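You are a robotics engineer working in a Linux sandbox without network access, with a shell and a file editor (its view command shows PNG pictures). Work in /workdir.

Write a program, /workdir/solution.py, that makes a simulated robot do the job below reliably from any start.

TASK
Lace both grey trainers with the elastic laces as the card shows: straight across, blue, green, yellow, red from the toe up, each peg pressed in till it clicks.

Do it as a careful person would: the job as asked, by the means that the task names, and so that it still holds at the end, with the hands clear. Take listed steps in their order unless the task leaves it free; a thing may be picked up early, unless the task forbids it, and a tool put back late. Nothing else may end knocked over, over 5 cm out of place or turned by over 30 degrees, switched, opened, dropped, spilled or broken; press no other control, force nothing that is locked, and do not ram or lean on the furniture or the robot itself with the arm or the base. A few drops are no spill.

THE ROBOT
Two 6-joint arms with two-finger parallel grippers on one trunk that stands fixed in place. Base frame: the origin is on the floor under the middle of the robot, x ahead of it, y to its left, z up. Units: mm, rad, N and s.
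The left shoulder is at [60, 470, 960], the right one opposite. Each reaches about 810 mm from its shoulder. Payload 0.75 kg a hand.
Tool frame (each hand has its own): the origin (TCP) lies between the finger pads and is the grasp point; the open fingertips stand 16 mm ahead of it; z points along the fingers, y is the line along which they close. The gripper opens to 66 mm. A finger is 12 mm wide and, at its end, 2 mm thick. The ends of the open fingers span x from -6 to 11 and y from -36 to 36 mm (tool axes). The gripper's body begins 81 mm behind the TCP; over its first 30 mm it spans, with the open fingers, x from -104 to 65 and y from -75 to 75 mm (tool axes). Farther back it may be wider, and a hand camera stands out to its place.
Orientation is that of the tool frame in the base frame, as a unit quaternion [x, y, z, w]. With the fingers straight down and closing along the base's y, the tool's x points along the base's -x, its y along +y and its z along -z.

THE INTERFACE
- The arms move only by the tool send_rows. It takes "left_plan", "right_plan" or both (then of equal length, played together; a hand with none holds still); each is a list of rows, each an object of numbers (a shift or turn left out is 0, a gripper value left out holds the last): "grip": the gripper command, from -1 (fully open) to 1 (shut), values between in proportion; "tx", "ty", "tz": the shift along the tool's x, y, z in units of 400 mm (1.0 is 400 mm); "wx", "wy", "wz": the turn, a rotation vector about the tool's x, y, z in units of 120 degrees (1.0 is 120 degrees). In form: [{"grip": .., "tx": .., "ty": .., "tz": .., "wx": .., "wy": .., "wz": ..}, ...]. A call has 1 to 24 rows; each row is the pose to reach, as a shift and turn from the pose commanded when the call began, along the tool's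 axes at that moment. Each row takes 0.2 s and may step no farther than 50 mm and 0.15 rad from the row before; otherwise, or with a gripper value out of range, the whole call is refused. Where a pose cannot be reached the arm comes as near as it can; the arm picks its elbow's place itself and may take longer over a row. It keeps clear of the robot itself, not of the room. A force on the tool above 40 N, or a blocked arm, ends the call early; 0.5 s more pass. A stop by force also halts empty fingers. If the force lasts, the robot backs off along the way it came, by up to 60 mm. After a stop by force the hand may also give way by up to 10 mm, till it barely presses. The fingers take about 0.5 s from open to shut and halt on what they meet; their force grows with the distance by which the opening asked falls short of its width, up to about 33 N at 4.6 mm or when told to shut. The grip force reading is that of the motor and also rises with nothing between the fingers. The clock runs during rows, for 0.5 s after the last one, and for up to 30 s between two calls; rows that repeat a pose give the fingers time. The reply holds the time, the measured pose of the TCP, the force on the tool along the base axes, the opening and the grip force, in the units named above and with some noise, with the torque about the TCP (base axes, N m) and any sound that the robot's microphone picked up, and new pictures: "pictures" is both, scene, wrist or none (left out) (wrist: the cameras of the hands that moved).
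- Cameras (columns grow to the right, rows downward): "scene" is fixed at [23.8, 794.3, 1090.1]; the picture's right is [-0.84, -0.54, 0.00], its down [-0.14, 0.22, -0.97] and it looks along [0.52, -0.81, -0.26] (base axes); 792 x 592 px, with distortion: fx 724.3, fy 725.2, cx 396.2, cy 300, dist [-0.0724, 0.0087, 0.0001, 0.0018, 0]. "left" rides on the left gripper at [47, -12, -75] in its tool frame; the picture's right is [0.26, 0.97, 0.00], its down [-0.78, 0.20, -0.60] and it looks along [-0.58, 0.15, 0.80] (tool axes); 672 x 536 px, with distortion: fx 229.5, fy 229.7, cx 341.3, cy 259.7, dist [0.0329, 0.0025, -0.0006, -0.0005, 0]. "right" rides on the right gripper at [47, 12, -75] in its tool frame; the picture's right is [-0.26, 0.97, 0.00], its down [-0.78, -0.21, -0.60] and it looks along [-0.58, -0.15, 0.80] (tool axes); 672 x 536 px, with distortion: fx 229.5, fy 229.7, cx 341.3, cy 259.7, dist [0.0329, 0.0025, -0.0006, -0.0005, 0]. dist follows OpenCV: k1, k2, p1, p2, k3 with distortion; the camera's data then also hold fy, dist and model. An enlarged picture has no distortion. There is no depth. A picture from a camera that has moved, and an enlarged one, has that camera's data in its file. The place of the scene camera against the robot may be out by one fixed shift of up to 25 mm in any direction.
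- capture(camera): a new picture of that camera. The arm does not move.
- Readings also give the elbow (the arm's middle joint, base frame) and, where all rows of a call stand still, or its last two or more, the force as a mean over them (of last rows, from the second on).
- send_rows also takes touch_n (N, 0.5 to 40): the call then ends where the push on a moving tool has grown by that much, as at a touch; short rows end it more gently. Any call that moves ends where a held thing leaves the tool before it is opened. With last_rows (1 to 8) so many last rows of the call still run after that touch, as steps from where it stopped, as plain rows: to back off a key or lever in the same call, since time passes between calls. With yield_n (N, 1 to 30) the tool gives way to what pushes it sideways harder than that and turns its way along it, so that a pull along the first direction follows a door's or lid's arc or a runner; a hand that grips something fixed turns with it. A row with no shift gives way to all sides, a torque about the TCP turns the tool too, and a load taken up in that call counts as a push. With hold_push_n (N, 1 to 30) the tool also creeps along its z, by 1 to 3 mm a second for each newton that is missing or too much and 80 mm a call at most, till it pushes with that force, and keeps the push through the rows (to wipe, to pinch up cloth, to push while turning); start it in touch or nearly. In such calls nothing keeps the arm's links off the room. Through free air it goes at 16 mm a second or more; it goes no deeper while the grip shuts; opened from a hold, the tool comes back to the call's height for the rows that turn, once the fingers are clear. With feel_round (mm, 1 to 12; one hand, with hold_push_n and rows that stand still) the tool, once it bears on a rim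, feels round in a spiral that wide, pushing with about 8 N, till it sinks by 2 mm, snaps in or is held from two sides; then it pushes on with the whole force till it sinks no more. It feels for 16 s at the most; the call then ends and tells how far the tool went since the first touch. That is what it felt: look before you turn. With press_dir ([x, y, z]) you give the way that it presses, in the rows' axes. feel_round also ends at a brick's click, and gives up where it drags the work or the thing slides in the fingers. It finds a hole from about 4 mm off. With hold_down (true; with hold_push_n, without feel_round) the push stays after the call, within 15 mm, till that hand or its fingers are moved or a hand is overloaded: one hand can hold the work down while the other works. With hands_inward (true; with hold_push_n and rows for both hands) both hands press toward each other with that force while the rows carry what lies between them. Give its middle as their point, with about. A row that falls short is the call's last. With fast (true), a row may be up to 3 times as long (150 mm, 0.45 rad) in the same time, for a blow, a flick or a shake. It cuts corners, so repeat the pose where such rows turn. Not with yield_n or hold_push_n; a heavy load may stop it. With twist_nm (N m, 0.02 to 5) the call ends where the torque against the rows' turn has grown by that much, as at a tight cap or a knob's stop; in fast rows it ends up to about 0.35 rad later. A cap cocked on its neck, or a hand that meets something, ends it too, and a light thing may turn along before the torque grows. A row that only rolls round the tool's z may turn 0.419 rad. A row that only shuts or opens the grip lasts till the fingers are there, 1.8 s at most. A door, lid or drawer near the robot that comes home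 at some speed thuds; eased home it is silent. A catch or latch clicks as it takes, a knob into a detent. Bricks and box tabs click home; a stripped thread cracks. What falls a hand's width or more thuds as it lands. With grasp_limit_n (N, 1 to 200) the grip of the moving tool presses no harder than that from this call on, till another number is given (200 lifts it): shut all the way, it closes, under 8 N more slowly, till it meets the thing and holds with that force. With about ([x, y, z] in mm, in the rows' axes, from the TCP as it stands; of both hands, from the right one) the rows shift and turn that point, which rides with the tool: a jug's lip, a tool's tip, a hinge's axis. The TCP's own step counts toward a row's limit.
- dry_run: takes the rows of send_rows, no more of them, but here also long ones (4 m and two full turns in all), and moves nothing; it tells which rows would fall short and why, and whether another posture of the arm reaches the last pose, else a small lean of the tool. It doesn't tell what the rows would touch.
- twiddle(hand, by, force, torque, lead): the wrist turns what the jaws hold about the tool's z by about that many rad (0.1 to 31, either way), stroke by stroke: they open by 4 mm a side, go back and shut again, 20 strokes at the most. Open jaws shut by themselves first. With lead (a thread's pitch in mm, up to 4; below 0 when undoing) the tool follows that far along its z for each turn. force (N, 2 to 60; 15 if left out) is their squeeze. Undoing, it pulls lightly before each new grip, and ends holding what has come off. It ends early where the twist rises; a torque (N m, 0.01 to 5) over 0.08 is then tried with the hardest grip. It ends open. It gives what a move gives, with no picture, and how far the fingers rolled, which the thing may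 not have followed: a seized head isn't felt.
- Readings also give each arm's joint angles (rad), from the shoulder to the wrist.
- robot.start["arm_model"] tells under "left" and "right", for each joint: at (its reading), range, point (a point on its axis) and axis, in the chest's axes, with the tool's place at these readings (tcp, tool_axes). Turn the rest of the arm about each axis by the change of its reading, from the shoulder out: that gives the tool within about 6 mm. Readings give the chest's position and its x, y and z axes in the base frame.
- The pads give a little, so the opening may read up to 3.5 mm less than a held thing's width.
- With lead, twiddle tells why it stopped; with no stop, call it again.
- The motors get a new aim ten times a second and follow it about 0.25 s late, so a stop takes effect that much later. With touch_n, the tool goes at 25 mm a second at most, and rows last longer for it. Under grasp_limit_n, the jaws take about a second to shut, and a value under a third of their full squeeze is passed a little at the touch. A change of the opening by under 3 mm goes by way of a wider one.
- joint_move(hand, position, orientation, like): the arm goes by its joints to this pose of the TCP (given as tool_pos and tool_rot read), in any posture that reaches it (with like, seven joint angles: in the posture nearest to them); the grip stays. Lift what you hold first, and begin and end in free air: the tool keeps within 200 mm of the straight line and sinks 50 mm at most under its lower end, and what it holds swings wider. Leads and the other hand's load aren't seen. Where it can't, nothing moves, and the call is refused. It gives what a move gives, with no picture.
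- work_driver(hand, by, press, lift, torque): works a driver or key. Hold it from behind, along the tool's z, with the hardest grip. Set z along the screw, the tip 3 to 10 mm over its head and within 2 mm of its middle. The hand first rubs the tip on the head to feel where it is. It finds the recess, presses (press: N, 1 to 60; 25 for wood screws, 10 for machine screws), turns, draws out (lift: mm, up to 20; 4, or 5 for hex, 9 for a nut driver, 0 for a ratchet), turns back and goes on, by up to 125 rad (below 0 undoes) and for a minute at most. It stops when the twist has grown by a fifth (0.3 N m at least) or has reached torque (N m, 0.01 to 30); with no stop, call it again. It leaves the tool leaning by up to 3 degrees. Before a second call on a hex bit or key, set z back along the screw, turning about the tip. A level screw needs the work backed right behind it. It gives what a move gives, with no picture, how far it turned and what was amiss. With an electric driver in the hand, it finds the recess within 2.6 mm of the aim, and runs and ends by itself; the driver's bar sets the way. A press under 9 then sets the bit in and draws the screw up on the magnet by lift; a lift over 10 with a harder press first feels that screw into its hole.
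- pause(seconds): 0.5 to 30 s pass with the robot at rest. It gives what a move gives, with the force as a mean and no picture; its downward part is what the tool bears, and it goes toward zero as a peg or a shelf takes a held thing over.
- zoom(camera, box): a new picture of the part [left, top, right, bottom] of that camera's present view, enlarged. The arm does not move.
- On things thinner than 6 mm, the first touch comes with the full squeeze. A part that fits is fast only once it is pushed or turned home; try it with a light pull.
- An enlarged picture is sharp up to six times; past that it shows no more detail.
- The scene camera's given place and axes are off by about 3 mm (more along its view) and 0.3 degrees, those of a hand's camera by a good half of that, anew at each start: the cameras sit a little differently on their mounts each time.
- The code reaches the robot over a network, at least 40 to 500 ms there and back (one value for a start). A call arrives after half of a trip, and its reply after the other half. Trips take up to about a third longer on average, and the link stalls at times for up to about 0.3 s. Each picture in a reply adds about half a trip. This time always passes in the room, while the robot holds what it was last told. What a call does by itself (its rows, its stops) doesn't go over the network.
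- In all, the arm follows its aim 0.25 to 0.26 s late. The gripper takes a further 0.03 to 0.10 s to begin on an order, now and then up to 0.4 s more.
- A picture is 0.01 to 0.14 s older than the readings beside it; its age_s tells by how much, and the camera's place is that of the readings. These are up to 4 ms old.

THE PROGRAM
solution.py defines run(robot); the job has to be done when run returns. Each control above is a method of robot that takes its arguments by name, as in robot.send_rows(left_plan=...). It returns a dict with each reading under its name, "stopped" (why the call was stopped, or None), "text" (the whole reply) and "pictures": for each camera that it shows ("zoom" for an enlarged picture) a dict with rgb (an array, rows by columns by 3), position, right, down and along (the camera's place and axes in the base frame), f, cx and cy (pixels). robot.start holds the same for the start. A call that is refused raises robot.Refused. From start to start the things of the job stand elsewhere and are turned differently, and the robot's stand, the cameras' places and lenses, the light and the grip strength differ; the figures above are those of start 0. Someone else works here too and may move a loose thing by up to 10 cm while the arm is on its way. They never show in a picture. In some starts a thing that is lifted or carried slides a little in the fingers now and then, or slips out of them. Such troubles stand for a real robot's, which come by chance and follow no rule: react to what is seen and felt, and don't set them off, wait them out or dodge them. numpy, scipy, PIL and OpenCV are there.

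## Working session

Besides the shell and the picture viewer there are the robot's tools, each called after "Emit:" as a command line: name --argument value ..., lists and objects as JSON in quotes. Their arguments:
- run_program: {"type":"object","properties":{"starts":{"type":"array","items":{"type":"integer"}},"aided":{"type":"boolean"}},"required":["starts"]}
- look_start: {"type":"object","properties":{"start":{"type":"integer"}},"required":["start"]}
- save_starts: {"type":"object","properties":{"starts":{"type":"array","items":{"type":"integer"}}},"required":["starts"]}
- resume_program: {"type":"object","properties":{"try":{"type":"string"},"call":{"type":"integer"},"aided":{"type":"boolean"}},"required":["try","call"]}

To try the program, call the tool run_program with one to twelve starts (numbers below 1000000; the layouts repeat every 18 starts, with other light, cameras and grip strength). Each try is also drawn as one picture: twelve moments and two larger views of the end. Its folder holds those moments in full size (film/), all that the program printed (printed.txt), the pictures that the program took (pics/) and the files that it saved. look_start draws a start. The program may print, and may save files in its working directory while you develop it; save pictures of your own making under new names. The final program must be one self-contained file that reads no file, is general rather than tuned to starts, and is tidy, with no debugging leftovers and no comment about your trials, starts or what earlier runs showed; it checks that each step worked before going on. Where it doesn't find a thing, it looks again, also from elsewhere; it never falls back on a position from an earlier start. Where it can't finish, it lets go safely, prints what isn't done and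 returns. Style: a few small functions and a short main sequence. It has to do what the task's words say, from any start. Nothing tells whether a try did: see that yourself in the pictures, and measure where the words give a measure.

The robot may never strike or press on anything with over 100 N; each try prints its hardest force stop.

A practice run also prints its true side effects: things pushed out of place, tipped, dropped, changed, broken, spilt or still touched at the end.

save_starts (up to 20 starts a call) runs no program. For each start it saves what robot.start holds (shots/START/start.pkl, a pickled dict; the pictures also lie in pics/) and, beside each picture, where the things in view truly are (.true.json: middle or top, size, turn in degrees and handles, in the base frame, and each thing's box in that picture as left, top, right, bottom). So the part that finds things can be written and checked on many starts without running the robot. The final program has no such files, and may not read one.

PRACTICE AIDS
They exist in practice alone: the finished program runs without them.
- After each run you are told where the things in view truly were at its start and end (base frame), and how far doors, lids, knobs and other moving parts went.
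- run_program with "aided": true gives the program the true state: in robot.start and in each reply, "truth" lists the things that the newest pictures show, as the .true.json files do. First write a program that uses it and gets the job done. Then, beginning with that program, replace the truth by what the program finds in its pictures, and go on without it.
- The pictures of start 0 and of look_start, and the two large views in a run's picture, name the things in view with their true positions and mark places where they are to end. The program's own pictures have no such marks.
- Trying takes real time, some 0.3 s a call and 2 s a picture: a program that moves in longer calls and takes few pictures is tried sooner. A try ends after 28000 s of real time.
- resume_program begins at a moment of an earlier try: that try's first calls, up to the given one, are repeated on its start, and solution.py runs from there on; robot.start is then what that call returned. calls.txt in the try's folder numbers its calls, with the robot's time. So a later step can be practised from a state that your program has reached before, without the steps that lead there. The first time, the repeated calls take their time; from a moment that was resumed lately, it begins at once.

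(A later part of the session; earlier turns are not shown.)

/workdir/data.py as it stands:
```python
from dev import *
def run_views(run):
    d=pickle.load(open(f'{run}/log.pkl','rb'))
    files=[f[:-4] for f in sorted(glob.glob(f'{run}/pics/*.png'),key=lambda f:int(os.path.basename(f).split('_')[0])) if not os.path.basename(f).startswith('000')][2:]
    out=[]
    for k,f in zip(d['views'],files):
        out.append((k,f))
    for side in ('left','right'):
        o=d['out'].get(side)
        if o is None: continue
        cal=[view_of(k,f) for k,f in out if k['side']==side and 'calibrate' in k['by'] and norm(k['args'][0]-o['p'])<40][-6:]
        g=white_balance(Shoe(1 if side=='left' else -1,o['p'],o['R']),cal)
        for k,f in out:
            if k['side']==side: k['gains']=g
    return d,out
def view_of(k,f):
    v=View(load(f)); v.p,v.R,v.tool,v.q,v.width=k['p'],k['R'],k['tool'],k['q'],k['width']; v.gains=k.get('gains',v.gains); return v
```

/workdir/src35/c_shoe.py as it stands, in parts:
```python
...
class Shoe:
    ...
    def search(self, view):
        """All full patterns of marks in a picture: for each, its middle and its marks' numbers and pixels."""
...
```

Emit:
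run_program --starts '[66,67,68,69,70,71,72,73,74,75,76,77]' --aided false

```text
start 66: the program ran to its end; ended at 1520 s after 1085 calls; force stops 0; side effects: none; picture: runs/035_start66/film.png
truly, at the start (base frame, mm): blue elastic lace middle [416.0, 437.0, 746.0]; blue lace peg middle [432.0, 414.0, 746.0], turned 132.0 degrees; blue lace peg middle [395.0, 455.0, 746.0], turned -50.0 degrees; blue elastic lace middle [424.0, -26.0, 746.0]; blue lace peg middle [450.0, -39.0, 746.0], turned 165.0 degrees; blue lace peg middle [397.0, -19.0, 746.0], turned -26.0 degrees; green elastic lace middle [469.0, 486.0, 744.0]; green lace peg middle [439.0, 482.0, 746.0], turned 13.0 degrees; green lace peg middle [496.0, 500.0, 746.0], turned -157.0 degrees; green elastic lace middle [351.0, -74.0, 746.0]; green lace peg middle [329.0, -95.0, 746.0], turned 34.0 degrees; green lace peg middle [378.0, -59.0, 746.0], turned -143.0 degrees; yellow elastic lace middle [333.0, 386.0, 752.0]; yellow lace peg middle [353.0, 409.0, 746.0], turned -128.0 degrees; yellow lace peg middle [322.0, 357.0, 746.0], turned 65.0 degrees; yellow elastic lace middle [447.0, -123.0, 759.0]
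truly, at the end (base frame, mm): blue elastic lace middle [489.0, 187.0, 815.0]; blue lace peg middle [492.0, 161.0, 814.0], turned 84.0 degrees; blue lace peg middle [490.0, 212.0, 814.0], turned -101.0 degrees; blue elastic lace middle [563.0, 35.0, 816.0]; blue lace peg middle [558.0, 8.0, 814.0], turned 89.0 degrees; blue lace peg middle [558.0, 60.0, 813.0], turned -50.0 degrees; green elastic lace middle [469.0, 186.0, 826.0]; green lace peg middle [467.0, 158.0, 819.0], turned 97.0 degrees; green elastic lace middle [538.0, 34.0, 825.0]; green lace peg middle [533.0, 62.0, 819.0], turned -65.0 degrees; green lace peg middle [532.0, 6.0, 819.0], turned 89.0 degrees; yellow elastic lace middle [447.0, 185.0, 831.0]; yellow lace peg middle [442.0, 156.0, 823.0], turned 71.0 degrees; yellow lace peg middle [440.0, 214.0, 824.0], turned -82.0 degrees; yellow elastic lace middle [513.0, 34.0, 832.0]; yellow lace peg middle [508.0, 63.0, 823.0], turned -79.0 degrees
cpu 101

start 67: the program ran to its end; ended at 2369 s after 1628 calls; force stops 0; side effects: none; picture: runs/035_start67/film.png
truly, at the start (base frame, mm): blue elastic lace middle [539.0, 230.0, 744.0]; blue lace peg middle [526.0, 255.0, 746.0], turned -51.0 degrees; blue lace peg middle [558.0, 209.0, 746.0], turned 120.0 degrees; blue elastic lace middle [394.0, -192.0, 756.0]; blue lace peg middle [417.0, -176.0, 758.0], turned -135.0 degrees; blue lace peg middle [377.0, -212.0, 746.0], turned 38.0 degrees; green elastic lace middle [580.0, 282.0, 747.0]; green lace peg middle [550.0, 289.0, 746.0], turned -13.0 degrees; green lace peg middle [609.0, 288.0, 746.0], turned -169.0 degrees; green elastic lace middle [598.0, -215.0, 746.0]; green lace peg middle [624.0, -198.0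, 746.0], turned -140.0 degrees; green lace peg middle [581.0, -240.0, 746.0], turned 52.0 degrees; yellow elastic lace middle [351.0, 373.0, 747.0]; yellow lace peg middle [330.0, 348.0, 746.0], turned 40.0 degrees; yellow lace peg middle [377.0, 392.0, 746.0], turned -137.0 degrees; yellow elastic lace middle [452.0, -175.0, 757.0]
truly, at the end (base frame, mm): blue elastic lace middle [500.0, 145.0, 818.0]; blue lace peg middle [504.0, 119.0, 813.0], turned 104.0 degrees; blue lace peg middle [503.0, 171.0, 814.0], turned -97.0 degrees; blue elastic lace middle [528.0, -27.0, 818.0]; blue lace peg middle [533.0, -53.0, 814.0], turned 102.0 degrees; blue lace peg middle [531.0, -1.0, 814.0], turned -99.0 degrees; green elastic lace middle [475.0, 145.0, 826.0]; green lace peg middle [479.0, 117.0, 819.0], turned 102.0 degrees; green lace peg middle [478.0, 172.0, 819.0], turned -97.0 degrees; green elastic lace middle [507.0, -29.0, 826.0]; green lace peg middle [508.0, -56.0, 819.0], turned 116.0 degrees; green lace peg middle [506.0, -1.0, 819.0], turned -71.0 degrees; yellow elastic lace middle [451.0, 144.0, 832.0]; yellow lace peg middle [453.0, 173.0, 823.0], turned -94.0 degrees; yellow lace peg middle [455.0, 115.0, 823.0], turned 90.0 degrees; yellow elastic lace middle [483.0, -29.0, 833.0]
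Not done: the red lace of the left shoe
cpu 223

start 68: the program ran to its end; ended at 1787 s after 1133 calls; force stops 0; side effects: none; picture: runs/035_start68/film.png
truly, at the start (base frame, mm): blue elastic lace middle [587.0, 243.0, 746.0]; blue lace peg middle [582.0, 271.0, 746.0], turned -72.0 degrees; blue lace peg middle [600.0, 218.0, 746.0], turned 107.0 degrees; blue elastic lace middle [384.0, -136.0, 746.0]; blue lace peg middle [357.0, -143.0, 746.0], turned 12.0 degrees; blue lace peg middle [411.0, -141.0, 746.0], turned 173.0 degrees; green elastic lace middle [481.0, 286.0, 758.0]; green lace peg middle [488.0, 313.0, 747.0], turned -112.0 degrees; green lace peg middle [468.0, 259.0, 758.0], turned 74.0 degrees; green elastic lace middle [348.0, -204.0, 744.0]; green lace peg middle [347.0, -173.0, 746.0], turned -93.0 degrees; green lace peg middle [338.0, -233.0, 746.0], turned 77.0 degrees; yellow elastic lace middle [273.0, 286.0, 746.0]; yellow lace peg middle [242.0, 288.0, 739.0], turned 2.0 degrees; yellow lace peg middle [305.0, 293.0, 746.0], turned -172.0 degrees; yellow elastic lace middle [458.0, -224.0, 761.0]
truly, at the end (base frame, mm): blue elastic lace middle [544.0, 98.0, 815.0]; blue lace peg middle [540.0, 72.0, 814.0], turned 89.0 degrees; blue lace peg middle [546.0, 123.0, 815.0], turned -91.0 degrees; blue elastic lace middle [509.0, -86.0, 815.0]; blue lace peg middle [505.0, -61.0, 814.0], turned -90.0 degrees; blue lace peg middle [504.0, -112.0, 813.0], turned 84.0 degrees; green elastic lace middle [523.0, 100.0, 825.0]; green lace peg middle [520.0, 128.0, 819.0], turned -89.0 degrees; green lace peg middle [515.0, 73.0, 819.0], turned 66.0 degrees; green elastic lace middle [483.0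, -86.0, 827.0]; green lace peg middle [481.0, -58.0, 819.0], turned -76.0 degrees; green lace peg middle [479.0, -114.0, 819.0], turned 93.0 degrees; yellow elastic lace middle [492.0, 103.0, 833.0]; yellow lace peg middle [490.0, 74.0, 823.0], turned 85.0 degrees; yellow lace peg middle [496.0, 132.0, 823.0], turned -106.0 degrees; yellow elastic lace middle [453.0, -85.0, 833.0]
cpu 110

start 69: the program ran to its end; ended at 1522 s after 1036 calls; force stops 0; side effects: none; picture: runs/035_start69/film.png
truly, at the start (base frame, mm): blue elastic lace middle [447.0, 184.0, 757.0]; blue lace peg middle [426.0, 203.0, 758.0], turned -34.0 degrees; blue lace peg middle [472.0, 171.0, 758.0], turned 147.0 degrees; blue elastic lace middle [377.0, -337.0, 759.0]; blue lace peg middle [404.0, -330.0, 758.0], turned -176.0 degrees; blue lace peg middle [349.0, -336.0, 758.0], turned 6.0 degrees; green elastic lace middle [495.0, 295.0, 746.0]; green lace peg middle [515.0, 318.0, 746.0], turned -135.0 degrees; green lace peg middle [467.0, 281.0, 746.0], turned 32.0 degrees; green elastic lace middle [298.0, -278.0, 743.0]; green lace peg middle [320.0, -257.0, 746.0], turned -141.0 degrees; green lace peg middle [270.0, -290.0, 746.0], turned 28.0 degrees; yellow elastic lace middle [289.0, 216.0, 743.0]; yellow lace peg middle [283.0, 185.0, 746.0], turned 78.0 degrees; yellow lace peg middle [307.0, 242.0, 746.0], turned -125.0 degrees; yellow elastic lace middle [398.0, -283.0, 758.0]
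truly, at the end (base frame, mm): blue elastic lace middle [457.0, 37.0, 818.0]; blue lace peg middle [459.0, 11.0, 814.0], turned 82.0 degrees; blue lace peg middle [461.0, 63.0, 814.0], turned -114.0 degrees; blue elastic lace middle [461.0, -137.0, 815.0]; blue lace peg middle [456.0, -112.0, 814.0], turned -87.0 degrees; blue lace peg middle [457.0, -163.0, 813.0], turned 83.0 degrees; green elastic lace middle [432.0, 38.0, 827.0]; green lace peg middle [436.0, 66.0, 819.0], turned -107.0 degrees; green lace peg middle [434.0, 10.0, 819.0], turned 89.0 degrees; green elastic lace middle [431.0, -138.0, 827.0]; green lace peg middle [431.0, -111.0, 818.0], turned -101.0 degrees; green lace peg middle [432.0, -166.0, 819.0], turned 86.0 degrees; yellow elastic lace middle [408.0, 39.0, 833.0]; yellow lace peg middle [411.0, 68.0, 823.0], turned -108.0 degrees; yellow lace peg middle [409.0, 10.0, 823.0], turned 88.0 degrees; yellow elastic lace middle [411.0, -139.0, 832.0]
cpu 100

start 70: the program ran to its end; ended at 1888 s after 952 calls; force stops 0; side effects: none; picture: runs/035_start70/film.png
truly, at the start (base frame, mm): blue elastic lace middle [361.0, 312.0, 745.0]; blue lace peg middle [389.0, 313.0, 746.0], turned 173.0 degrees; blue lace peg middle [335.0, 321.0, 746.0], turned -13.0 degrees; blue elastic lace middle [370.0, -194.0, 744.0]; blue lace peg middle [342.0, -187.0, 746.0], turned -2.0 degrees; blue lace peg middle [398.0, -194.0, 746.0], turned 171.0 degrees; green elastic lace middle [532.0, 178.0, 743.0]; green lace peg middle [511.0, 201.0, 746.0], turned -41.0 degrees; green lace peg middle [557.0, 161.0, 746.0], turned 138.0 degrees; green elastic lace middle [291.0, -254.0, 744.0]; green lace peg middle [301.0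, -226.0, 746.0], turned -109.0 degrees; green lace peg middle [294.0, -284.0, 746.0], turned 95.0 degrees; yellow elastic lace middle [300.0, 256.0, 745.0]; yellow lace peg middle [307.0, 287.0, 746.0], turned -105.0 degrees; yellow lace peg middle [282.0, 230.0, 746.0], turned 57.0 degrees; yellow elastic lace middle [406.0, -264.0, 758.0]
truly, at the end (base frame, mm): blue elastic lace middle [458.0, 39.0, 816.0]; blue lace peg middle [459.0, 65.0, 814.0], turned -111.0 degrees; blue lace peg middle [458.0, 13.0, 814.0], turned 71.0 degrees; blue elastic lace middle [461.0, -132.0, 815.0]; blue lace peg middle [465.0, -157.0, 814.0], turned 87.0 degrees; blue lace peg middle [460.0, -106.0, 814.0], turned -97.0 degrees; green elastic lace middle [441.0, 40.0, 823.0]; green lace peg middle [433.0, 67.0, 819.0], turned -54.0 degrees; green lace peg middle [433.0, 12.0, 819.0], turned 73.0 degrees; green elastic lace middle [440.0, -134.0, 827.0]; green lace peg middle [440.0, -162.0, 819.0], turned 99.0 degrees; green lace peg middle [435.0, -107.0, 819.0], turned -74.0 degrees; yellow elastic lace middle [413.0, 39.0, 831.0]; yellow lace peg middle [409.0, 69.0, 824.0], turned -94.0 degrees; yellow lace peg middle [408.0, 11.0, 823.0], turned 66.0 degrees; yellow elastic lace middle [416.0, -136.0, 832.0]
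cpu 93

start 71: the program ran to its end; ended at 1776 s after 1217 calls; force stops 0; side effects: none; picture: runs/035_start71/film.png
truly, at the start (base frame, mm): blue elastic lace middle [632.0, 264.0, 745.0]; blue lace peg middle [656.0, 279.0, 746.0], turned -136.0 degrees; blue lace peg middle [611.0, 245.0, 746.0], turned 31.0 degrees; blue elastic lace middle [538.0, -335.0, 748.0]; blue lace peg middle [544.0, -363.0, 746.0], turned 95.0 degrees; blue lace peg middle [541.0, -307.0, 746.0], turned -88.0 degrees; green elastic lace middle [510.0, 199.0, 756.0]; green lace peg middle [480.0, 204.0, 758.0], turned -5.0 degrees; green lace peg middle [537.0, 205.0, 746.0], turned -169.0 degrees; green elastic lace middle [325.0, -201.0, 747.0]; green lace peg middle [324.0, -171.0, 746.0], turned -84.0 degrees; green lace peg middle [337.0, -229.0, 746.0], turned 112.0 degrees; yellow elastic lace middle [376.0, 305.0, 745.0]; yellow lace peg middle [390.0, 334.0, 746.0], turned -116.0 degrees; yellow lace peg middle [353.0, 284.0, 746.0], turned 43.0 degrees; yellow elastic lace middle [456.0, -242.0, 760.0]
truly, at the end (base frame, mm): blue elastic lace middle [508.0, 90.0, 817.0]; blue lace peg middle [511.0, 115.0, 813.0], turned -99.0 degrees; blue lace peg middle [511.0, 64.0, 814.0], turned 91.0 degrees; blue elastic lace middle [486.0, -92.0, 818.0]; blue lace peg middle [491.0, -117.0, 814.0], turned 105.0 degrees; blue lace peg middle [488.0, -66.0, 814.0], turned -90.0 degrees; green elastic lace middle [492.0, 90.0, 825.0]; green lace peg middle [487.0, 62.0, 819.0], turned 77.0 degrees; green lace peg middle [486.0, 117.0, 819.0], turned -82.0 degrees; green elastic lace middle [470.0, -94.0, 825.0]; green lace peg middle [466.0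, -121.0, 819.0], turned 66.0 degrees; green lace peg middle [463.0, -66.0, 819.0], turned -89.0 degrees; yellow elastic lace middle [466.0, 89.0, 831.0]; yellow lace peg middle [461.0, 118.0, 823.0], turned -92.0 degrees; yellow lace peg middle [462.0, 60.0, 823.0], turned 71.0 degrees; yellow elastic lace middle [439.0, -95.0, 833.0]
cpu 107

start 72: the program ran to its end; ended at 2032 s after 1399 calls; force stops 0; side effects: none; picture: runs/035_start72/film.png
truly, at the start (base frame, mm): blue elastic lace middle [446.0, 368.0, 744.0]; blue lace peg middle [440.0, 340.0, 746.0], turned 69.0 degrees; blue lace peg middle [458.0, 393.0, 746.0], turned -107.0 degrees; blue elastic lace middle [472.0, -139.0, 747.0]; blue lace peg middle [496.0, -154.0, 746.0], turned 150.0 degrees; blue lace peg middle [445.0, -137.0, 746.0], turned -9.0 degrees; green elastic lace middle [496.0, 265.0, 756.0]; green lace peg middle [512.0, 291.0, 758.0], turned -127.0 degrees; green lace peg middle [473.0, 245.0, 758.0], turned 46.0 degrees; green elastic lace middle [407.0, -194.0, 744.0]; green lace peg middle [419.0, -221.0, 746.0], turned 113.0 degrees; green lace peg middle [411.0, -164.0, 746.0], turned -96.0 degrees; yellow elastic lace middle [385.0, 328.0, 748.0]; yellow lace peg middle [378.0, 360.0, 746.0], turned -65.0 degrees; yellow lace peg middle [396.0, 298.0, 746.0], turned 99.0 degrees; yellow elastic lace middle [554.0, -94.0, 746.0]
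truly, at the end (base frame, mm): blue elastic lace middle [562.0, 140.0, 815.0]; blue lace peg middle [557.0, 114.0, 814.0], turned 76.0 degrees; blue lace peg middle [557.0, 166.0, 813.0], turned -92.0 degrees; blue elastic lace middle [557.0, -31.0, 818.0]; blue lace peg middle [562.0, -57.0, 814.0], turned 95.0 degrees; blue lace peg middle [560.0, -6.0, 814.0], turned -114.0 degrees; green elastic lace middle [532.0, 140.0, 827.0]; green lace peg middle [532.0, 168.0, 819.0], turned -86.0 degrees; green lace peg middle [532.0, 112.0, 819.0], turned 98.0 degrees; green elastic lace middle [542.0, -32.0, 824.0]; green lace peg middle [534.0, -5.0, 818.0], turned -59.0 degrees; green lace peg middle [537.0, -61.0, 819.0], turned 84.0 degrees; yellow elastic lace middle [511.0, 140.0, 832.0]; yellow lace peg middle [508.0, 111.0, 823.0], turned 77.0 degrees; yellow lace peg middle [507.0, 169.0, 823.0], turned -92.0 degrees; yellow elastic lace middle [514.0, -34.0, 832.0]
cpu 122

start 73: the program ran to its end; ended at 1715 s after 1123 calls; force stops 0; side effects: none; picture: runs/035_start73/film.png
truly, at the start (base frame, mm): blue elastic lace middle [423.0, 339.0, 746.0]; blue lace peg middle [418.0, 311.0, 746.0], turned 72.0 degrees; blue lace peg middle [435.0, 364.0, 746.0], turned -108.0 degrees; blue elastic lace middle [417.0, -227.0, 757.0]; blue lace peg middle [419.0, -255.0, 758.0], turned 88.0 degrees; blue lace peg middle [423.0, -199.0, 758.0], turned -94.0 degrees; green elastic lace middle [489.0, 338.0, 746.0]; green lace peg middle [459.0, 334.0, 750.0], turned 6.0 degrees; green lace peg middle [519.0, 344.0, 750.0], turned -167.0 degrees; green elastic lace middle [606.0, -168.0, 746.0]; green lace peg middle [620.0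, -196.0, 746.0], turned 126.0 degrees; green lace peg middle [587.0, -143.0, 746.0], turned -63.0 degrees; yellow elastic lace middle [380.0, 320.0, 748.0]; yellow lace peg middle [360.0, 295.0, 746.0], turned 60.0 degrees; yellow lace peg middle [394.0, 349.0, 746.0], turned -125.0 degrees; yellow elastic lace middle [456.0, -234.0, 760.0]
truly, at the end (base frame, mm): blue elastic lace middle [512.0, 90.0, 816.0]; blue lace peg middle [507.0, 116.0, 813.0], turned -96.0 degrees; blue lace peg middle [508.0, 65.0, 814.0], turned 61.0 degrees; blue elastic lace middle [458.0, -108.0, 817.0]; blue lace peg middle [462.0, -83.0, 814.0], turned -100.0 degrees; blue lace peg middle [460.0, -134.0, 814.0], turned 93.0 degrees; green elastic lace middle [487.0, 90.0, 825.0]; green lace peg middle [482.0, 118.0, 818.0], turned -92.0 degrees; green lace peg middle [483.0, 63.0, 819.0], turned 73.0 degrees; green elastic lace middle [435.0, -108.0, 827.0]; green lace peg middle [435.0, -135.0, 819.0], turned 85.0 degrees; green lace peg middle [437.0, -80.0, 819.0], turned -102.0 degrees; yellow elastic lace middle [464.0, 90.0, 832.0]; yellow lace peg middle [459.0, 61.0, 823.0], turned 79.0 degrees; yellow lace peg middle [458.0, 119.0, 823.0], turned -80.0 degrees; yellow elastic lace middle [416.0, -107.0, 832.0]
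cpu 111

start 74: the program ran to its end; ended at 1962 s after 1412 calls; force stops 0; side effects: none; picture: runs/035_start74/film.png
truly, at the start (base frame, mm): blue elastic lace middle [427.0, 341.0, 746.0]; blue lace peg middle [444.0, 318.0, 746.0], turned 136.0 degrees; blue lace peg middle [404.0, 358.0, 746.0], turned -47.0 degrees; blue elastic lace middle [543.0, -176.0, 745.0]; blue lace peg middle [534.0, -202.0, 746.0], turned 75.0 degrees; blue lace peg middle [542.0, -148.0, 746.0], turned -94.0 degrees; green elastic lace middle [488.0, 426.0, 744.0]; green lace peg middle [459.0, 417.0, 746.0], turned 25.0 degrees; green lace peg middle [515.0, 441.0, 746.0], turned -160.0 degrees; green elastic lace middle [592.0, -217.0, 744.0]; green lace peg middle [604.0, -245.0, 746.0], turned 113.0 degrees; green lace peg middle [595.0, -187.0, 746.0], turned -94.0 degrees; yellow elastic lace middle [327.0, 225.0, 743.0]; yellow lace peg middle [343.0, 198.0, 746.0], turned 121.0 degrees; yellow lace peg middle [323.0, 256.0, 746.0], turned -83.0 degrees; yellow elastic lace middle [480.0, -158.0, 746.0]
truly, at the end (base frame, mm): blue elastic lace middle [500.0, 90.0, 816.0]; blue lace peg middle [503.0, 64.0, 814.0], turned 89.0 degrees; blue lace peg middle [503.0, 115.0, 814.0], turned -99.0 degrees; blue elastic lace middle [512.0, -88.0, 815.0]; blue lace peg middle [508.0, -114.0, 813.0], turned 86.0 degrees; blue lace peg middle [507.0, -62.0, 813.0], turned -77.0 degrees; green elastic lace middle [480.0, 90.0, 827.0]; green lace peg middle [478.0, 63.0, 819.0], turned 79.0 degrees; green lace peg middle [478.0, 118.0, 818.0], turned -95.0 degrees; green elastic lace middle [489.0, -89.0, 824.0]; green lace peg middle [482.0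, -61.0, 819.0], turned -78.0 degrees; green lace peg middle [483.0, -116.0, 818.0], turned 63.0 degrees; yellow elastic lace middle [451.0, 91.0, 833.0]; yellow lace peg middle [453.0, 119.0, 823.0], turned -105.0 degrees; yellow lace peg middle [453.0, 61.0, 823.0], turned 91.0 degrees; yellow elastic lace middle [460.0, -89.0, 832.0]
cpu 129

start 75: the program ran to its end; ended at 1788 s after 1233 calls; force stops 0; side effects: none; picture: runs/035_start75/film.png
truly, at the start (base frame, mm): blue elastic lace middle [569.0, 336.0, 744.0]; blue lace peg middle [594.0, 323.0, 746.0], turned 149.0 degrees; blue lace peg middle [553.0, 358.0, 746.0], turned -49.0 degrees; blue elastic lace middle [233.0, -134.0, 745.0]; blue lace peg middle [233.0, -106.0, 746.0], turned -84.0 degrees; blue lace peg middle [244.0, -160.0, 746.0], turned 108.0 degrees; green elastic lace middle [437.0, 338.0, 759.0]; green lace peg middle [461.0, 357.0, 758.0], turned -146.0 degrees; green lace peg middle [408.0, 329.0, 758.0], turned 21.0 degrees; green elastic lace middle [474.0, -282.0, 744.0]; green lace peg middle [472.0, -251.0, 746.0], turned -99.0 degrees; green lace peg middle [471.0, -313.0, 746.0], turned 95.0 degrees; yellow elastic lace middle [271.0, 306.0, 744.0]; yellow lace peg middle [246.0, 325.0, 746.0], turned -35.0 degrees; yellow lace peg middle [302.0, 296.0, 746.0], turned 160.0 degrees; yellow elastic lace middle [399.0, -183.0, 759.0]
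truly, at the end (base frame, mm): blue elastic lace middle [459.0, 140.0, 814.0]; blue lace peg middle [457.0, 166.0, 813.0], turned -93.0 degrees; blue lace peg middle [457.0, 115.0, 814.0], turned 86.0 degrees; blue elastic lace middle [482.0, 22.0, 816.0]; blue lace peg middle [485.0, -4.0, 814.0], turned 113.0 degrees; blue lace peg middle [471.0, 45.0, 814.0], turned -53.0 degrees; green elastic lace middle [430.0, 141.0, 827.0]; green lace peg middle [432.0, 168.0, 819.0], turned -97.0 degrees; green lace peg middle [432.0, 113.0, 818.0], turned 95.0 degrees; green elastic lace middle [455.0, 13.0, 827.0]; green lace peg middle [446.0, 40.0, 818.0], turned -69.0 degrees; green lace peg middle [462.0, -14.0, 819.0], turned 111.0 degrees; yellow elastic lace middle [406.0, 141.0, 833.0]; yellow lace peg middle [408.0, 112.0, 823.0], turned 94.0 degrees; yellow lace peg middle [408.0, 170.0, 824.0], turned -98.0 degrees; yellow elastic lace middle [433.0, 8.0, 829.0]
cpu 112

start 76: the program ran to its end; ended at 1517 s after 988 calls; force stops 0; side effects: none; picture: runs/035_start76/film.png
truly, at the start (base frame, mm): blue elastic lace middle [302.0, 224.0, 747.0]; blue lace peg middle [303.0, 252.0, 746.0], turned -97.0 degrees; blue lace peg middle [292.0, 198.0, 746.0], turned 76.0 degrees; blue elastic lace middle [395.0, -265.0, 756.0]; blue lace peg middle [416.0, -246.0, 758.0], turned -132.0 degrees; blue lace peg middle [382.0, -287.0, 746.0], turned 49.0 degrees; green elastic lace middle [480.0, 434.0, 745.0]; green lace peg middle [507.0, 448.0, 746.0], turned -160.0 degrees; green lace peg middle [450.0, 430.0, 746.0], turned 14.0 degrees; green elastic lace middle [356.0, -165.0, 745.0]; green lace peg middle [346.0, -194.0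, 746.0], turned 77.0 degrees; green lace peg middle [358.0, -135.0, 746.0], turned -100.0 degrees; yellow elastic lace middle [352.0, 314.0, 746.0]; yellow lace peg middle [372.0, 339.0, 746.0], turned -124.0 degrees; yellow lace peg middle [339.0, 284.0, 746.0], turned 61.0 degrees; yellow elastic lace middle [485.0, -236.0, 755.0]
truly, at the end (base frame, mm): blue elastic lace middle [468.0, 115.0, 818.0]; blue lace peg middle [472.0, 141.0, 814.0], turned -101.0 degrees; blue lace peg middle [472.0, 89.0, 814.0], turned 95.0 degrees; blue elastic lace middle [471.0, -87.0, 814.0]; blue lace peg middle [470.0, -112.0, 814.0], turned 83.0 degrees; blue lace peg middle [470.0, -61.0, 814.0], turned -97.0 degrees; green elastic lace middle [448.0, -87.0, 827.0]; green lace peg middle [445.0, -115.0, 819.0], turned 82.0 degrees; green lace peg middle [445.0, -59.0, 819.0], turned -94.0 degrees; yellow elastic lace middle [421.0, 116.0, 833.0]; yellow lace peg middle [422.0, 87.0, 823.0], turned 99.0 degrees; yellow lace peg middle [422.0, 145.0, 823.0], turned -93.0 degrees; yellow elastic lace middle [423.0, -87.0, 832.0]; yellow lace peg middle [421.0, -58.0, 823.0], turned -76.0 degrees; yellow lace peg middle [421.0, -116.0, 823.0], turned 99.0 degrees; red elastic lace middle [396.0, -87.0, 839.0]
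cpu 94

start 77: the program ran to its end; ended at 1742 s after 1145 calls; force stops 0; side effects: none; picture: runs/035_start77/film.png
truly, at the start (base frame, mm): blue elastic lace middle [375.0, 465.0, 748.0]; blue lace peg middle [379.0, 493.0, 746.0], turned -109.0 degrees; blue lace peg middle [363.0, 439.0, 746.0], turned 75.0 degrees; blue elastic lace middle [281.0, -186.0, 744.0]; blue lace peg middle [256.0, -173.0, 746.0], turned -18.0 degrees; blue lace peg middle [308.0, -194.0, 746.0], turned 152.0 degrees; green elastic lace middle [432.0, 370.0, 756.0]; green lace peg middle [410.0, 390.0, 758.0], turned -40.0 degrees; green lace peg middle [441.0, 342.0, 758.0], turned 107.0 degrees; green elastic lace middle [443.0, -59.0, 744.0]; green lace peg middle [471.0, -71.0, 746.0], turned 161.0 degrees; green lace peg middle [413.0, -60.0, 746.0], turned -1.0 degrees; yellow elastic lace middle [287.0, 381.0, 744.0]; yellow lace peg middle [255.0, 387.0, 746.0], turned -4.0 degrees; yellow lace peg middle [319.0, 382.0, 746.0], turned 173.0 degrees; yellow elastic lace middle [357.0, -101.0, 756.0]
truly, at the end (base frame, mm): blue elastic lace middle [461.0, 194.0, 814.0]; blue lace peg middle [460.0, 219.0, 814.0], turned -97.0 degrees; blue lace peg middle [461.0, 168.0, 814.0], turned 84.0 degrees; blue elastic lace middle [459.0, 19.0, 817.0]; blue lace peg middle [459.0, -7.0, 814.0], turned 123.0 degrees; blue lace peg middle [457.0, 44.0, 814.0], turned -60.0 degrees; green elastic lace middle [442.0, 193.0, 825.0]; green lace peg middle [435.0, 221.0, 818.0], turned -78.0 degrees; green lace peg middle [436.0, 166.0, 819.0], turned 78.0 degrees; green elastic lace middle [437.0, 18.0, 827.0]; green lace peg middle [434.0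, -10.0, 818.0], turned 92.0 degrees; green lace peg middle [432.0, 45.0, 819.0], turned -78.0 degrees; yellow elastic lace middle [411.0, 192.0, 833.0]; yellow lace peg middle [410.0, 221.0, 824.0], turned -91.0 degrees; yellow lace peg middle [412.0, 164.0, 823.0], turned 90.0 degrees; yellow elastic lace middle [410.0, 17.0, 833.0]
cpu 108
```

```bash
cd /workdir; awk '/LACE right yellow/{f=1} f' runs/035_start67/log.txt | grep -v -E " shoe | plan " | cut -c1-190 | head -60
```

```text
1409 #173 LACE right yellow 1
1417 #174 board 7.85 [-34.6 132.  -66.5]
1417 #174 survey 0 {'red': array([ 50., 242.])}
1422 #176  see red ['(26 220 -73|-0.7 0.7 0.0|0.7 0.7 -0.2)', '(74 270 -73|-0.8 0.6 0.1|-0.6 -0.8 -0.1)'] 2
1422 #176  take 7 True roll 80 slant 75 flip 0 lean 15 left
1428 #177   track [ 0.2 -0.3 -0.1] 7
1434 #177   at [-1.3 -0.7 -0. ] 1 width 10.6
1443 #179   held [ 3.5 -0.2 15. ] was [ 4.1 14. ] [74. 75. 12.] 3 10.9 
1464 #180   held [ 3.  -0.2 16. ] was [ 3.5 15. ] [76. 74.  6.] 2 10.9 
1464 #180   seat 7 [38.  0.] 0.3
1477 #180   press 16 [[0.0 0.1 11.7] 2 [-0.1 -0.8 6.4] [-0.1 0.1 5.5] [0.1 -0.5 5.1] [0.2 -0.4 5.3] [0.2 -0.4 4.9] [0.5 2.0 -1.0] [0.6 1.8 -1.2] [0.6 2.0 -1.1]] [ 0.  3. 23.] False
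1477 #181   held [ 3.2 -0.1 16.8] was [ 3. 16.] [69. 76. 12.] 1 11.0 
1477 #181   stall [2.1 0.7 0.8]
1477 #181  FAILED the peg stands in the eyelet without a click
1488 #182 board 7.68 [-35.  131.9 -66.5]
1488 #182 survey 0 {'blue': array([34., 15.]), 'green': array([10., 14.]), 'yellow': array([-14.,   9.])}
1493 #184  see red ['(-36 -34 14|-0.1 0.5 -0.9|0.6 0.7 0.3)'] 4
1501 #186  see red ['(-36 -34 14|-0.1 0.4 -0.9|0.6 0.7 0.2)', '(5 8 -5|0.2 -0.2 -1.0|-0.3 -0.9 0.1)'] 2
1501 #186   seated 7 False [ 0.5  0.2 -2. ] 8.0
1501 #186  tamp 7 1.5 21.0 [ 0.5  0.2 -2. ]
1517 #186   press 8 [[-0.3 -0.4 10.3] 1 [0.3 0.0 4.6] [0.1 -0.7 3.7] [-1.4 -0.0 3.3] [-1.1 0.1 2.9] [-1.3 0.0 1.0]] [ 7. -7. 10.] True
1525 #188  see red ['(-36 -33 12|-0.1 0.6 -0.8|0.6 0.7 0.4)', '(6 8 -4|-0.9 0.3 -0.3|-0.4 -0.7 0.6)'] 2
1525 #188   seated 7 True [-0.1 -0.3  0.2] 2.0
1525 #188  take 6 True roll -150 slant 65 flip 0 lean 21 left
1535 #189   track [ 1.7  0.2 -0.7] 78
1535 #189  FAILED the lace has moved
1544 #191  see red ['(-37 -33 12|-0.1 0.5 -0.9|0.6 0.7 0.3)'] 3
1552 #193  see red ['(-36 -33 12|-0.1 0.5 -0.9|0.7 0.7 0.3)', '(5 8 -6|0.1 -0.2 -1.0|-0.4 -0.9 0.1)'] 2
1552 #193   seated 7 True [-0.1 -0.3  0.3] 6.0
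1552 #193  take 6 True roll 160 slant 25 flip 1 lean 15 left
1560 #194   track [-2.8  0.4 -0.3] 140
1560 #194  FAILED the lace has moved
1569 #196  see red ['(-36 -33 12|-0.1 0.4 -0.9|0.7 0.7 0.3)', '(5 8 -5|0.0 -0.3 -1.0|-0.4 -0.9 0.2)'] 2
1569 #196   seated 7 True [ 0.1 -0.4  0.1] 8.0
1569 #196  take 6 True roll 160 slant 35 flip 0 lean 19 left
1578 #197   track [-0.4  0.4 -0.2] 27
1588 #197   at [-0.3  1.6 -4. ] 5 width 2.0
1588 #197  FAILED the grip missed the peg
1597 #199  see red ['(-36 -33 12|-0.2 0.5 -0.9|0.6 0.7 0.2)'] 4
1604 #201  see red ['(-35 -33 12|-0.2 0.5 -0.9|0.6 0.7 0.3)'] 1
1604 #201   seated 7 True [ 0.4  0.7 -0.2] 3.0
1604 #201  FAILED no grip on the lace can be reached
1611 #203  see red ['(-35 -33 12|-0.2 0.4 -0.9|0.7 0.7 0.1)'] 2
1618 #205  see red ['(-35 -33 12|-0.2 0.5 -0.9|0.7 0.7 0.3)'] 2
1618 #205   seated 7 True [0.1 0.6 0.2] 4.0
1618 #205  FAILED no grip on the lace can be reached
1625 #207  see red ['(-35 -33 13|-0.2 0.4 -0.9|0.7 0.7 0.2)'] 2
1632 #209  see red ['(-35 -33 12|-0.2 0.4 -0.9|0.7 0.7 0.2)'] 2
1632 #209   seated 7 True [0.4 0.6 0.1] 7.0
1632 #209  FAILED no grip on the lace can be reached
1639 #211  see red ['(-35 -33 12|-0.2 0.5 -0.9|0.6 0.7 0.3)'] 2
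1645 #213  see red ['(-35 -32 13|-0.2 0.4 -0.9|0.7 0.7 0.1)'] 3
1645 #213   seated 7 True [ 1.1  0.6 -0.4] 10.0
1645 #213  FAILED no grip on the lace can be reached
1653 #215  see red ['(-36 -33 12|-0.2 0.5 -0.9|0.6 0.7 0.3)'] 2
1660 #217  see red ['(-35 -33 12|-0.2 0.4 -0.9|0.7 0.7 0.1)'] 2
1660 #217   seated 7 True [ 0.6  0.6 -0. ] 10.0
1660 #217  FAILED no grip on the lace can be reached
1667 #219  see red ['(-35 -33 12|-0.1 0.5 -0.9|0.6 0.7 0.3)'] 2
1675 #221  see red ['(-35 -33 12|-0.2 0.4 -0.9|0.7 0.7 0.2)'] 3
```

View /workdir/runs/035_start67/film.png

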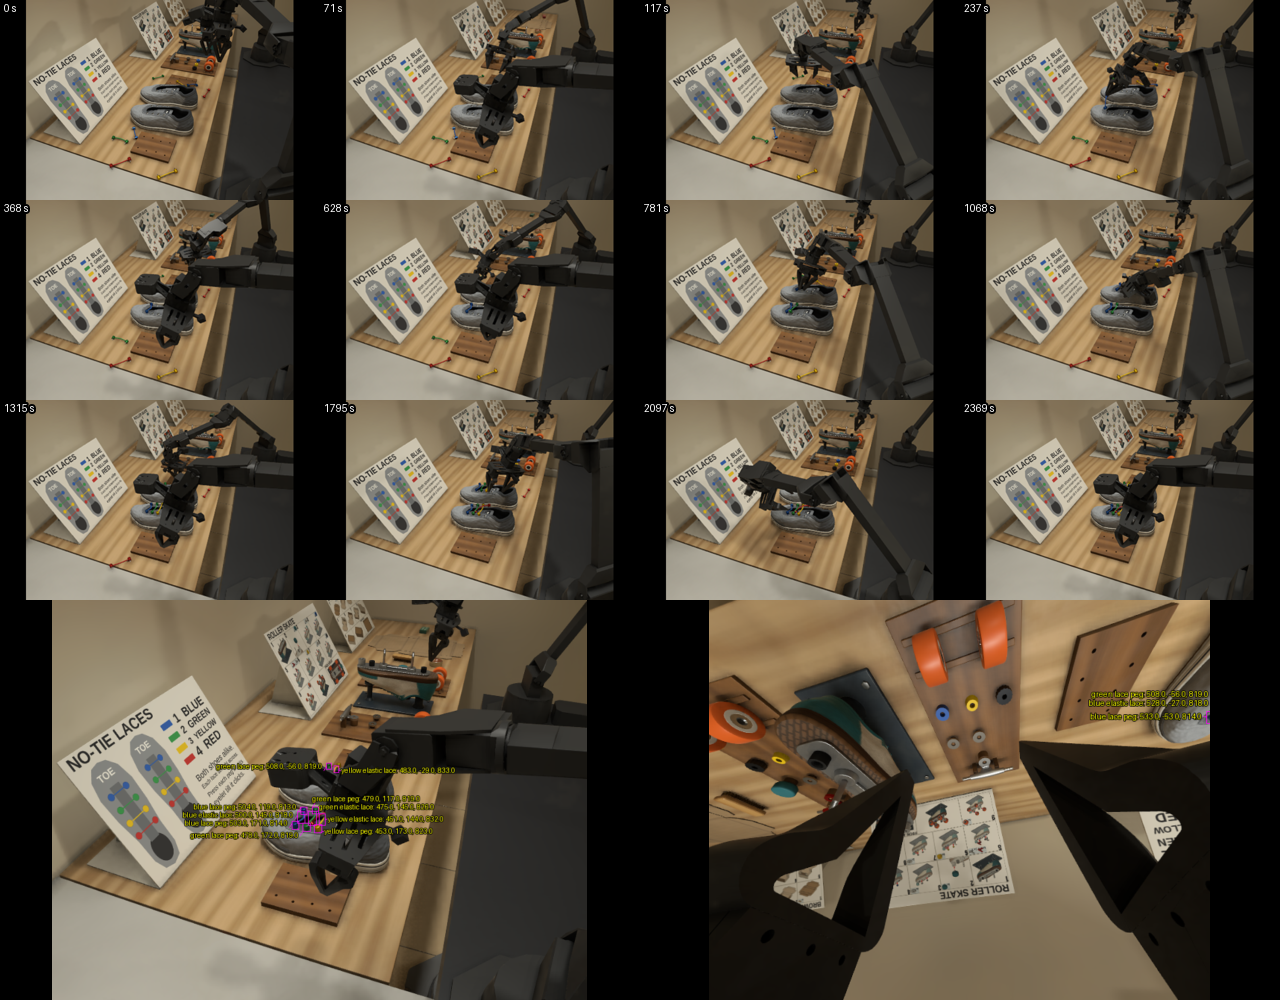

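```bash
cd /workdir && cat show2.py | head -30; python3 show2.py 035 5 380 48 67:175-176,178-180,185-186,188-189,196-199,200-201,204-205,208-209; grep -h "  seat " runs/035_start*/log.txt runs/030_start*/log.txt | python3 -c "
import sys,re,collections,numpy as np
C=collections.defaultdict(list)
for l in sys.stdin:
    m=re.search(r'seat (\d) \[ *(\S+) +(\S+)\] 0.3',l)
    if m: C[int(m[1])].append(float(m[2]))
for k in sorted(C): print(k,len(C[k]),np.percentile(C[k],[0,10,50,75,90,95,100]))"
```

```text
from data import *
run,cols,w,r=sys.argv[1],int(sys.argv[2]),int(sys.argv[3]),float(sys.argv[4]); ims=[];lab=[]
for a in sys.argv[5:]:
    n,ks=a.split(':'); d,vs=run_views(f'runs/{run}_start{n}')
    for k in ks.split(','):
        for i in range(int(k.split('-')[0]),int(k.split('-')[-1])+1):
            kk,f=vs[i-1]; v=view_of(kk,f); im=(255*(v.rgb/255.)**.7).astype(np.uint8); c=kk['args'][0]
            if 'held' in kk: g=Peg(*kk['held']).moved(*v.tool); im=draw_peg(v,g,im); c=g.centre
            for g in kk.get('pegs',[]): im=draw_peg(v,Peg(*g),im)
            ims.append(crop(im,v,c,r) if r else im); lab.append(f'{n} #{i}')
mont(ims,'v/a.png',cols,w,int(w*.8),lab)
0 49 [-28. -19.   0.   0.   9.   9.  18.]
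1 48 [-37.    0.    9.    9.   21.7  33.2  49. ]
2 52 [-20.   -10.     0.     8.5   18.1   23.05  37.  ]
3 49 [-10.   0.  10.  10.  18.  19.  29.]
4 50 [-19.  -10.9   0.    0.    0.    5.5  10. ]
5 50 [ 0.  0. 10. 10. 19. 19. 29.]
6 47 [-20. -20.   0.   0.   0.   7.  10.]
7 56 [-30.   0.  19.  19.  29.  29.  38.]
```

View /workdir/v/a.png

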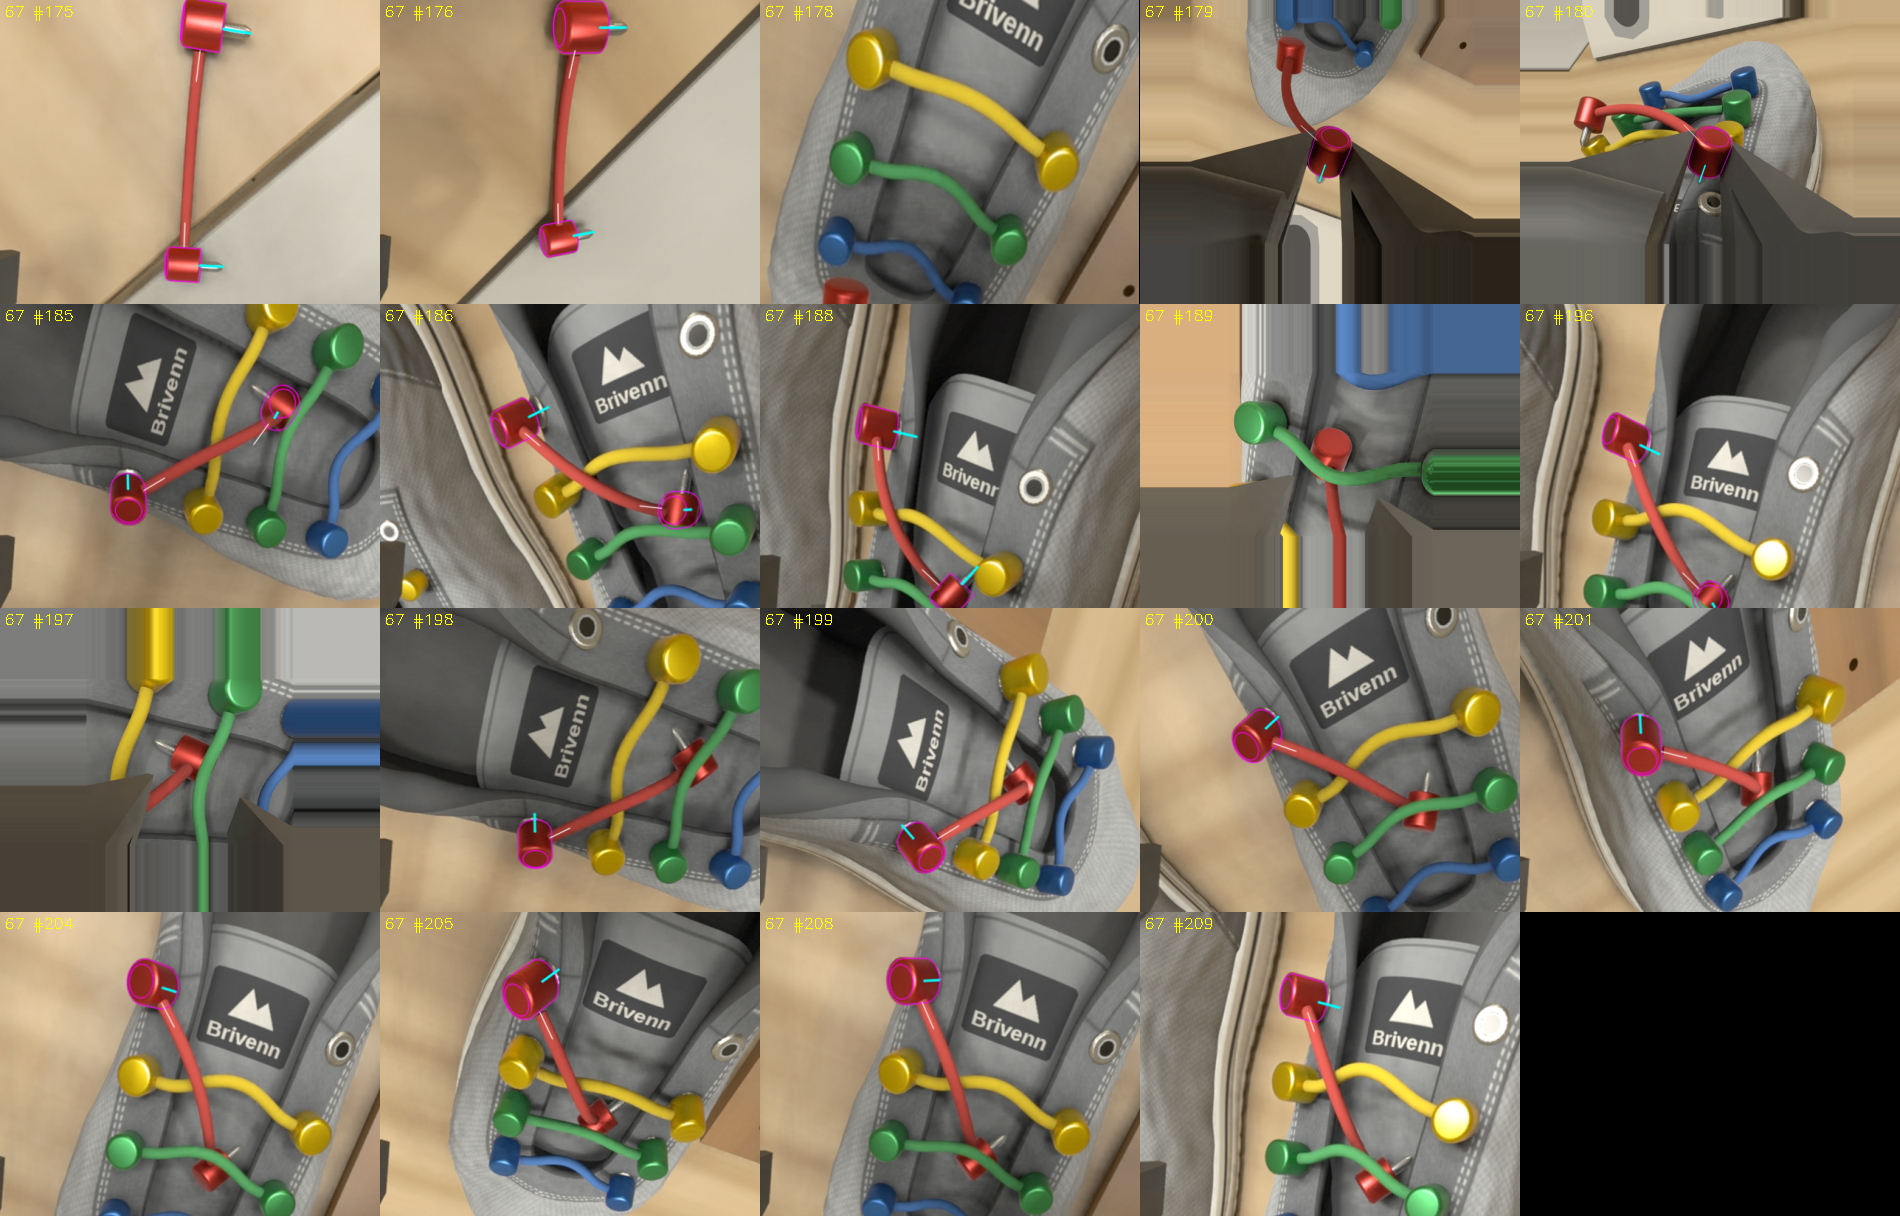

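```bash
cd /workdir && cat > t80.py <<'E'
import sys,re,glob,numpy as np,collections
rows=[]
for run in sorted(sum([glob.glob(f'runs/{r}_start*') for r in sys.argv[1:]],[])):
    L=open(run+'/log.txt').read().split('\n'); cur=None; spin=None; seen=set()
    for l in L:
        m=re.search(r'  seat (\d) \[ *(\S+) +(\S+)\]',l)
        if m and cur is None: spin=(int(m[1]),float(m[2]))
        if cur is None and spin and re.search(r' press .* True',l): cur=dict(k=spin[0],spin=spin[1],takes=0,pos=None,run=run[5:],i=l.split()[1],cord=None)
        elif cur is not None:
            if ' take ' in l or 'no grip' in l: cur['takes']+=1
            if ' see ' in l and cur['pos'] is None:
                P=[np.array([[float(x) for x in p.split()] for p in g.split('|')]) for g in re.findall(r'\((.*?)\)',l)]
                if len(P)==2:
                    s=1 if cur['k']%2 else -1; P.sort(key=lambda p:s*p[0,1]); cur['pos']=(P[1][0]-P[0][0]*[1,0,0])*[1,s,1]; cur['cord']=np.degrees(np.arcsin(P[0][2,0]))
        if 'LACE' in l:
            if cur: rows.append(cur)
            cur=None; spin=None
G=collections.defaultdict(list)
for r in rows: G[r['k']//2,r['k']%2,int(round(r['spin']/10))].append(r)
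for key in sorted(G):
    g=G[key]; P=np.array([r['pos'] for r in g if r['pos'] is not None])
    print(key,len(g),'takes',sorted(r['takes'] for r in g if r['takes']>1),'ahead',np.sort(P[:,0]).astype(int)[[0,len(P)//2,-1]] if len(P) else '', 'gap',int((P[:,1]<18).sum()) if len(P) else '')
E
python3 t80.py 029 030 035; grep -E " shoe .*\] -?[0-9.]+ \[" runs/035_start75/log.txt | python3 -c "
import sys,re
for l in sys.stdin:
    m=re.search(r'\]\] \[(.*?)\] (\S+)',l); x=[float(v) for v in m[1].split()]
    if max(map(abs,x))>4 or abs(float(m[2]))>3: print(l.strip()[:100])"
```

```text
(0, 0, -3) 1 takes [] ahead [24 24 24] gap 0
(0, 0, -2) 3 takes [2, 9] ahead [-6  5  9] gap 0
(0, 0, 0) 11 takes [2, 3, 3, 3, 3, 6, 8, 8, 12] ahead [-21  -9   5] gap 0
(0, 0, 1) 2 takes [] ahead [-12 -12 -12] gap 0
(0, 1, -1) 1 takes [] ahead [12 12 12] gap 0
(0, 1, 0) 22 takes [2] ahead [-6 11 21] gap 0
(0, 1, 1) 29 takes [2, 2, 2, 2, 2, 2, 2, 2, 2, 7] ahead [-19  21  28] gap 0
(0, 1, 2) 2 takes [3, 6] ahead [19 21 21] gap 0
(0, 1, 3) 1 takes [2] ahead [28 28 28] gap 0
(1, 0, -2) 1 takes [4] ahead [-1 -1 -1] gap 0
(1, 0, -1) 3 takes [4] ahead [-5 -1 14] gap 0
(1, 0, 0) 8 takes [2, 3] ahead [-12  -8  -1] gap 0
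(1, 0, 1) 2 takes [2] ahead [-12 -11 -11] gap 0
(1, 0, 3) 1 takes [2] ahead [-26 -26 -26] gap 0
(1, 0, 4) 1 takes [] ahead [-15 -15 -15] gap 0
(1, 1, 0) 22 takes [2, 2] ahead [-21  11  13] gap 0
(1, 1, 1) 33 takes [2, 2] ahead [-13  12  14] gap 0
(1, 1, 2) 1 takes [] ahead [11 11 11] gap 0
(2, 0, -2) 1 takes [] ahead [-8 -8 -8] gap 0
(2, 0, -1) 4 takes [8] ahead [-8  1  5] gap 0
(2, 0, 0) 9 takes [2, 3] ahead [-11 -11  -1] gap 0
(2, 0, 1) 2 takes [] ahead [-12 -11 -11] gap 0
(2, 1, 0) 12 takes [2, 2] ahead [-15  10  13] gap 0
(2, 1, 1) 37 takes [2] ahead [-6 11 37] gap 1
(2, 1, 2) 5 takes [] ahead [10 11 13] gap 0
(2, 1, 3) 2 takes [] ahead [12 14 14] gap 0
(3, 0, -1) 4 takes [2] ahead [-13 -12  13] gap 0
(3, 0, 0) 11 takes [3, 3, 3, 3] ahead [-41 -11  12] gap 0
(3, 0, 1) 1 takes [2] ahead [-12 -12 -12] gap 0
(3, 0, 3) 1 takes [4] ahead [-43 -43 -43] gap 0
(3, 1, 0) 2 takes [] ahead [ 9 12 12] gap 0
(3, 1, 1) 20 takes [2, 2] ahead [ 1 12 19] gap 0
(3, 1, 2) 24 takes [] ahead [11 13 14] gap 0
(3, 1, 3) 6 takes [2] ahead [13 14 44] gap 1
(3, 1, 4) 1 takes [18] ahead [42 42 42] gap 1
14 #1   shoe [[0, 1, 2, 3, 4, 5, 6]] [ -56.2 -109.4] -3.2 [0.3 0.7 0.3 0.1 0.4 0.6 0.3]
20 #2   shoe [[0, 1, 2, 3, 4, 5, 6, 7]] [-51.4  21.6] 1.4 [1.9 0.4 1.3 0.3 0.7 0.7 1.2 1.3]
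25 #3   shoe [[0, 1, 2, 3, 4, 5, 6, 7]] [24.3 63.6] -3.2 [0.9 0.7 0.7 0.5 0.5 0.6 0.8 1. ]
857 #117   shoe [[0, 1, 2, 3, 4, 5, 6]] [20.  44.3] 15.7 [1.2 0.7 0.  0.1 0.  0.  0. ]
980 #132   shoe [[0, 1, 2, 4, 5, 6, 7]] [20.5 45.6] 15.8 [1.1 1.4 1.  0.  0.1 0.  0.1]
```

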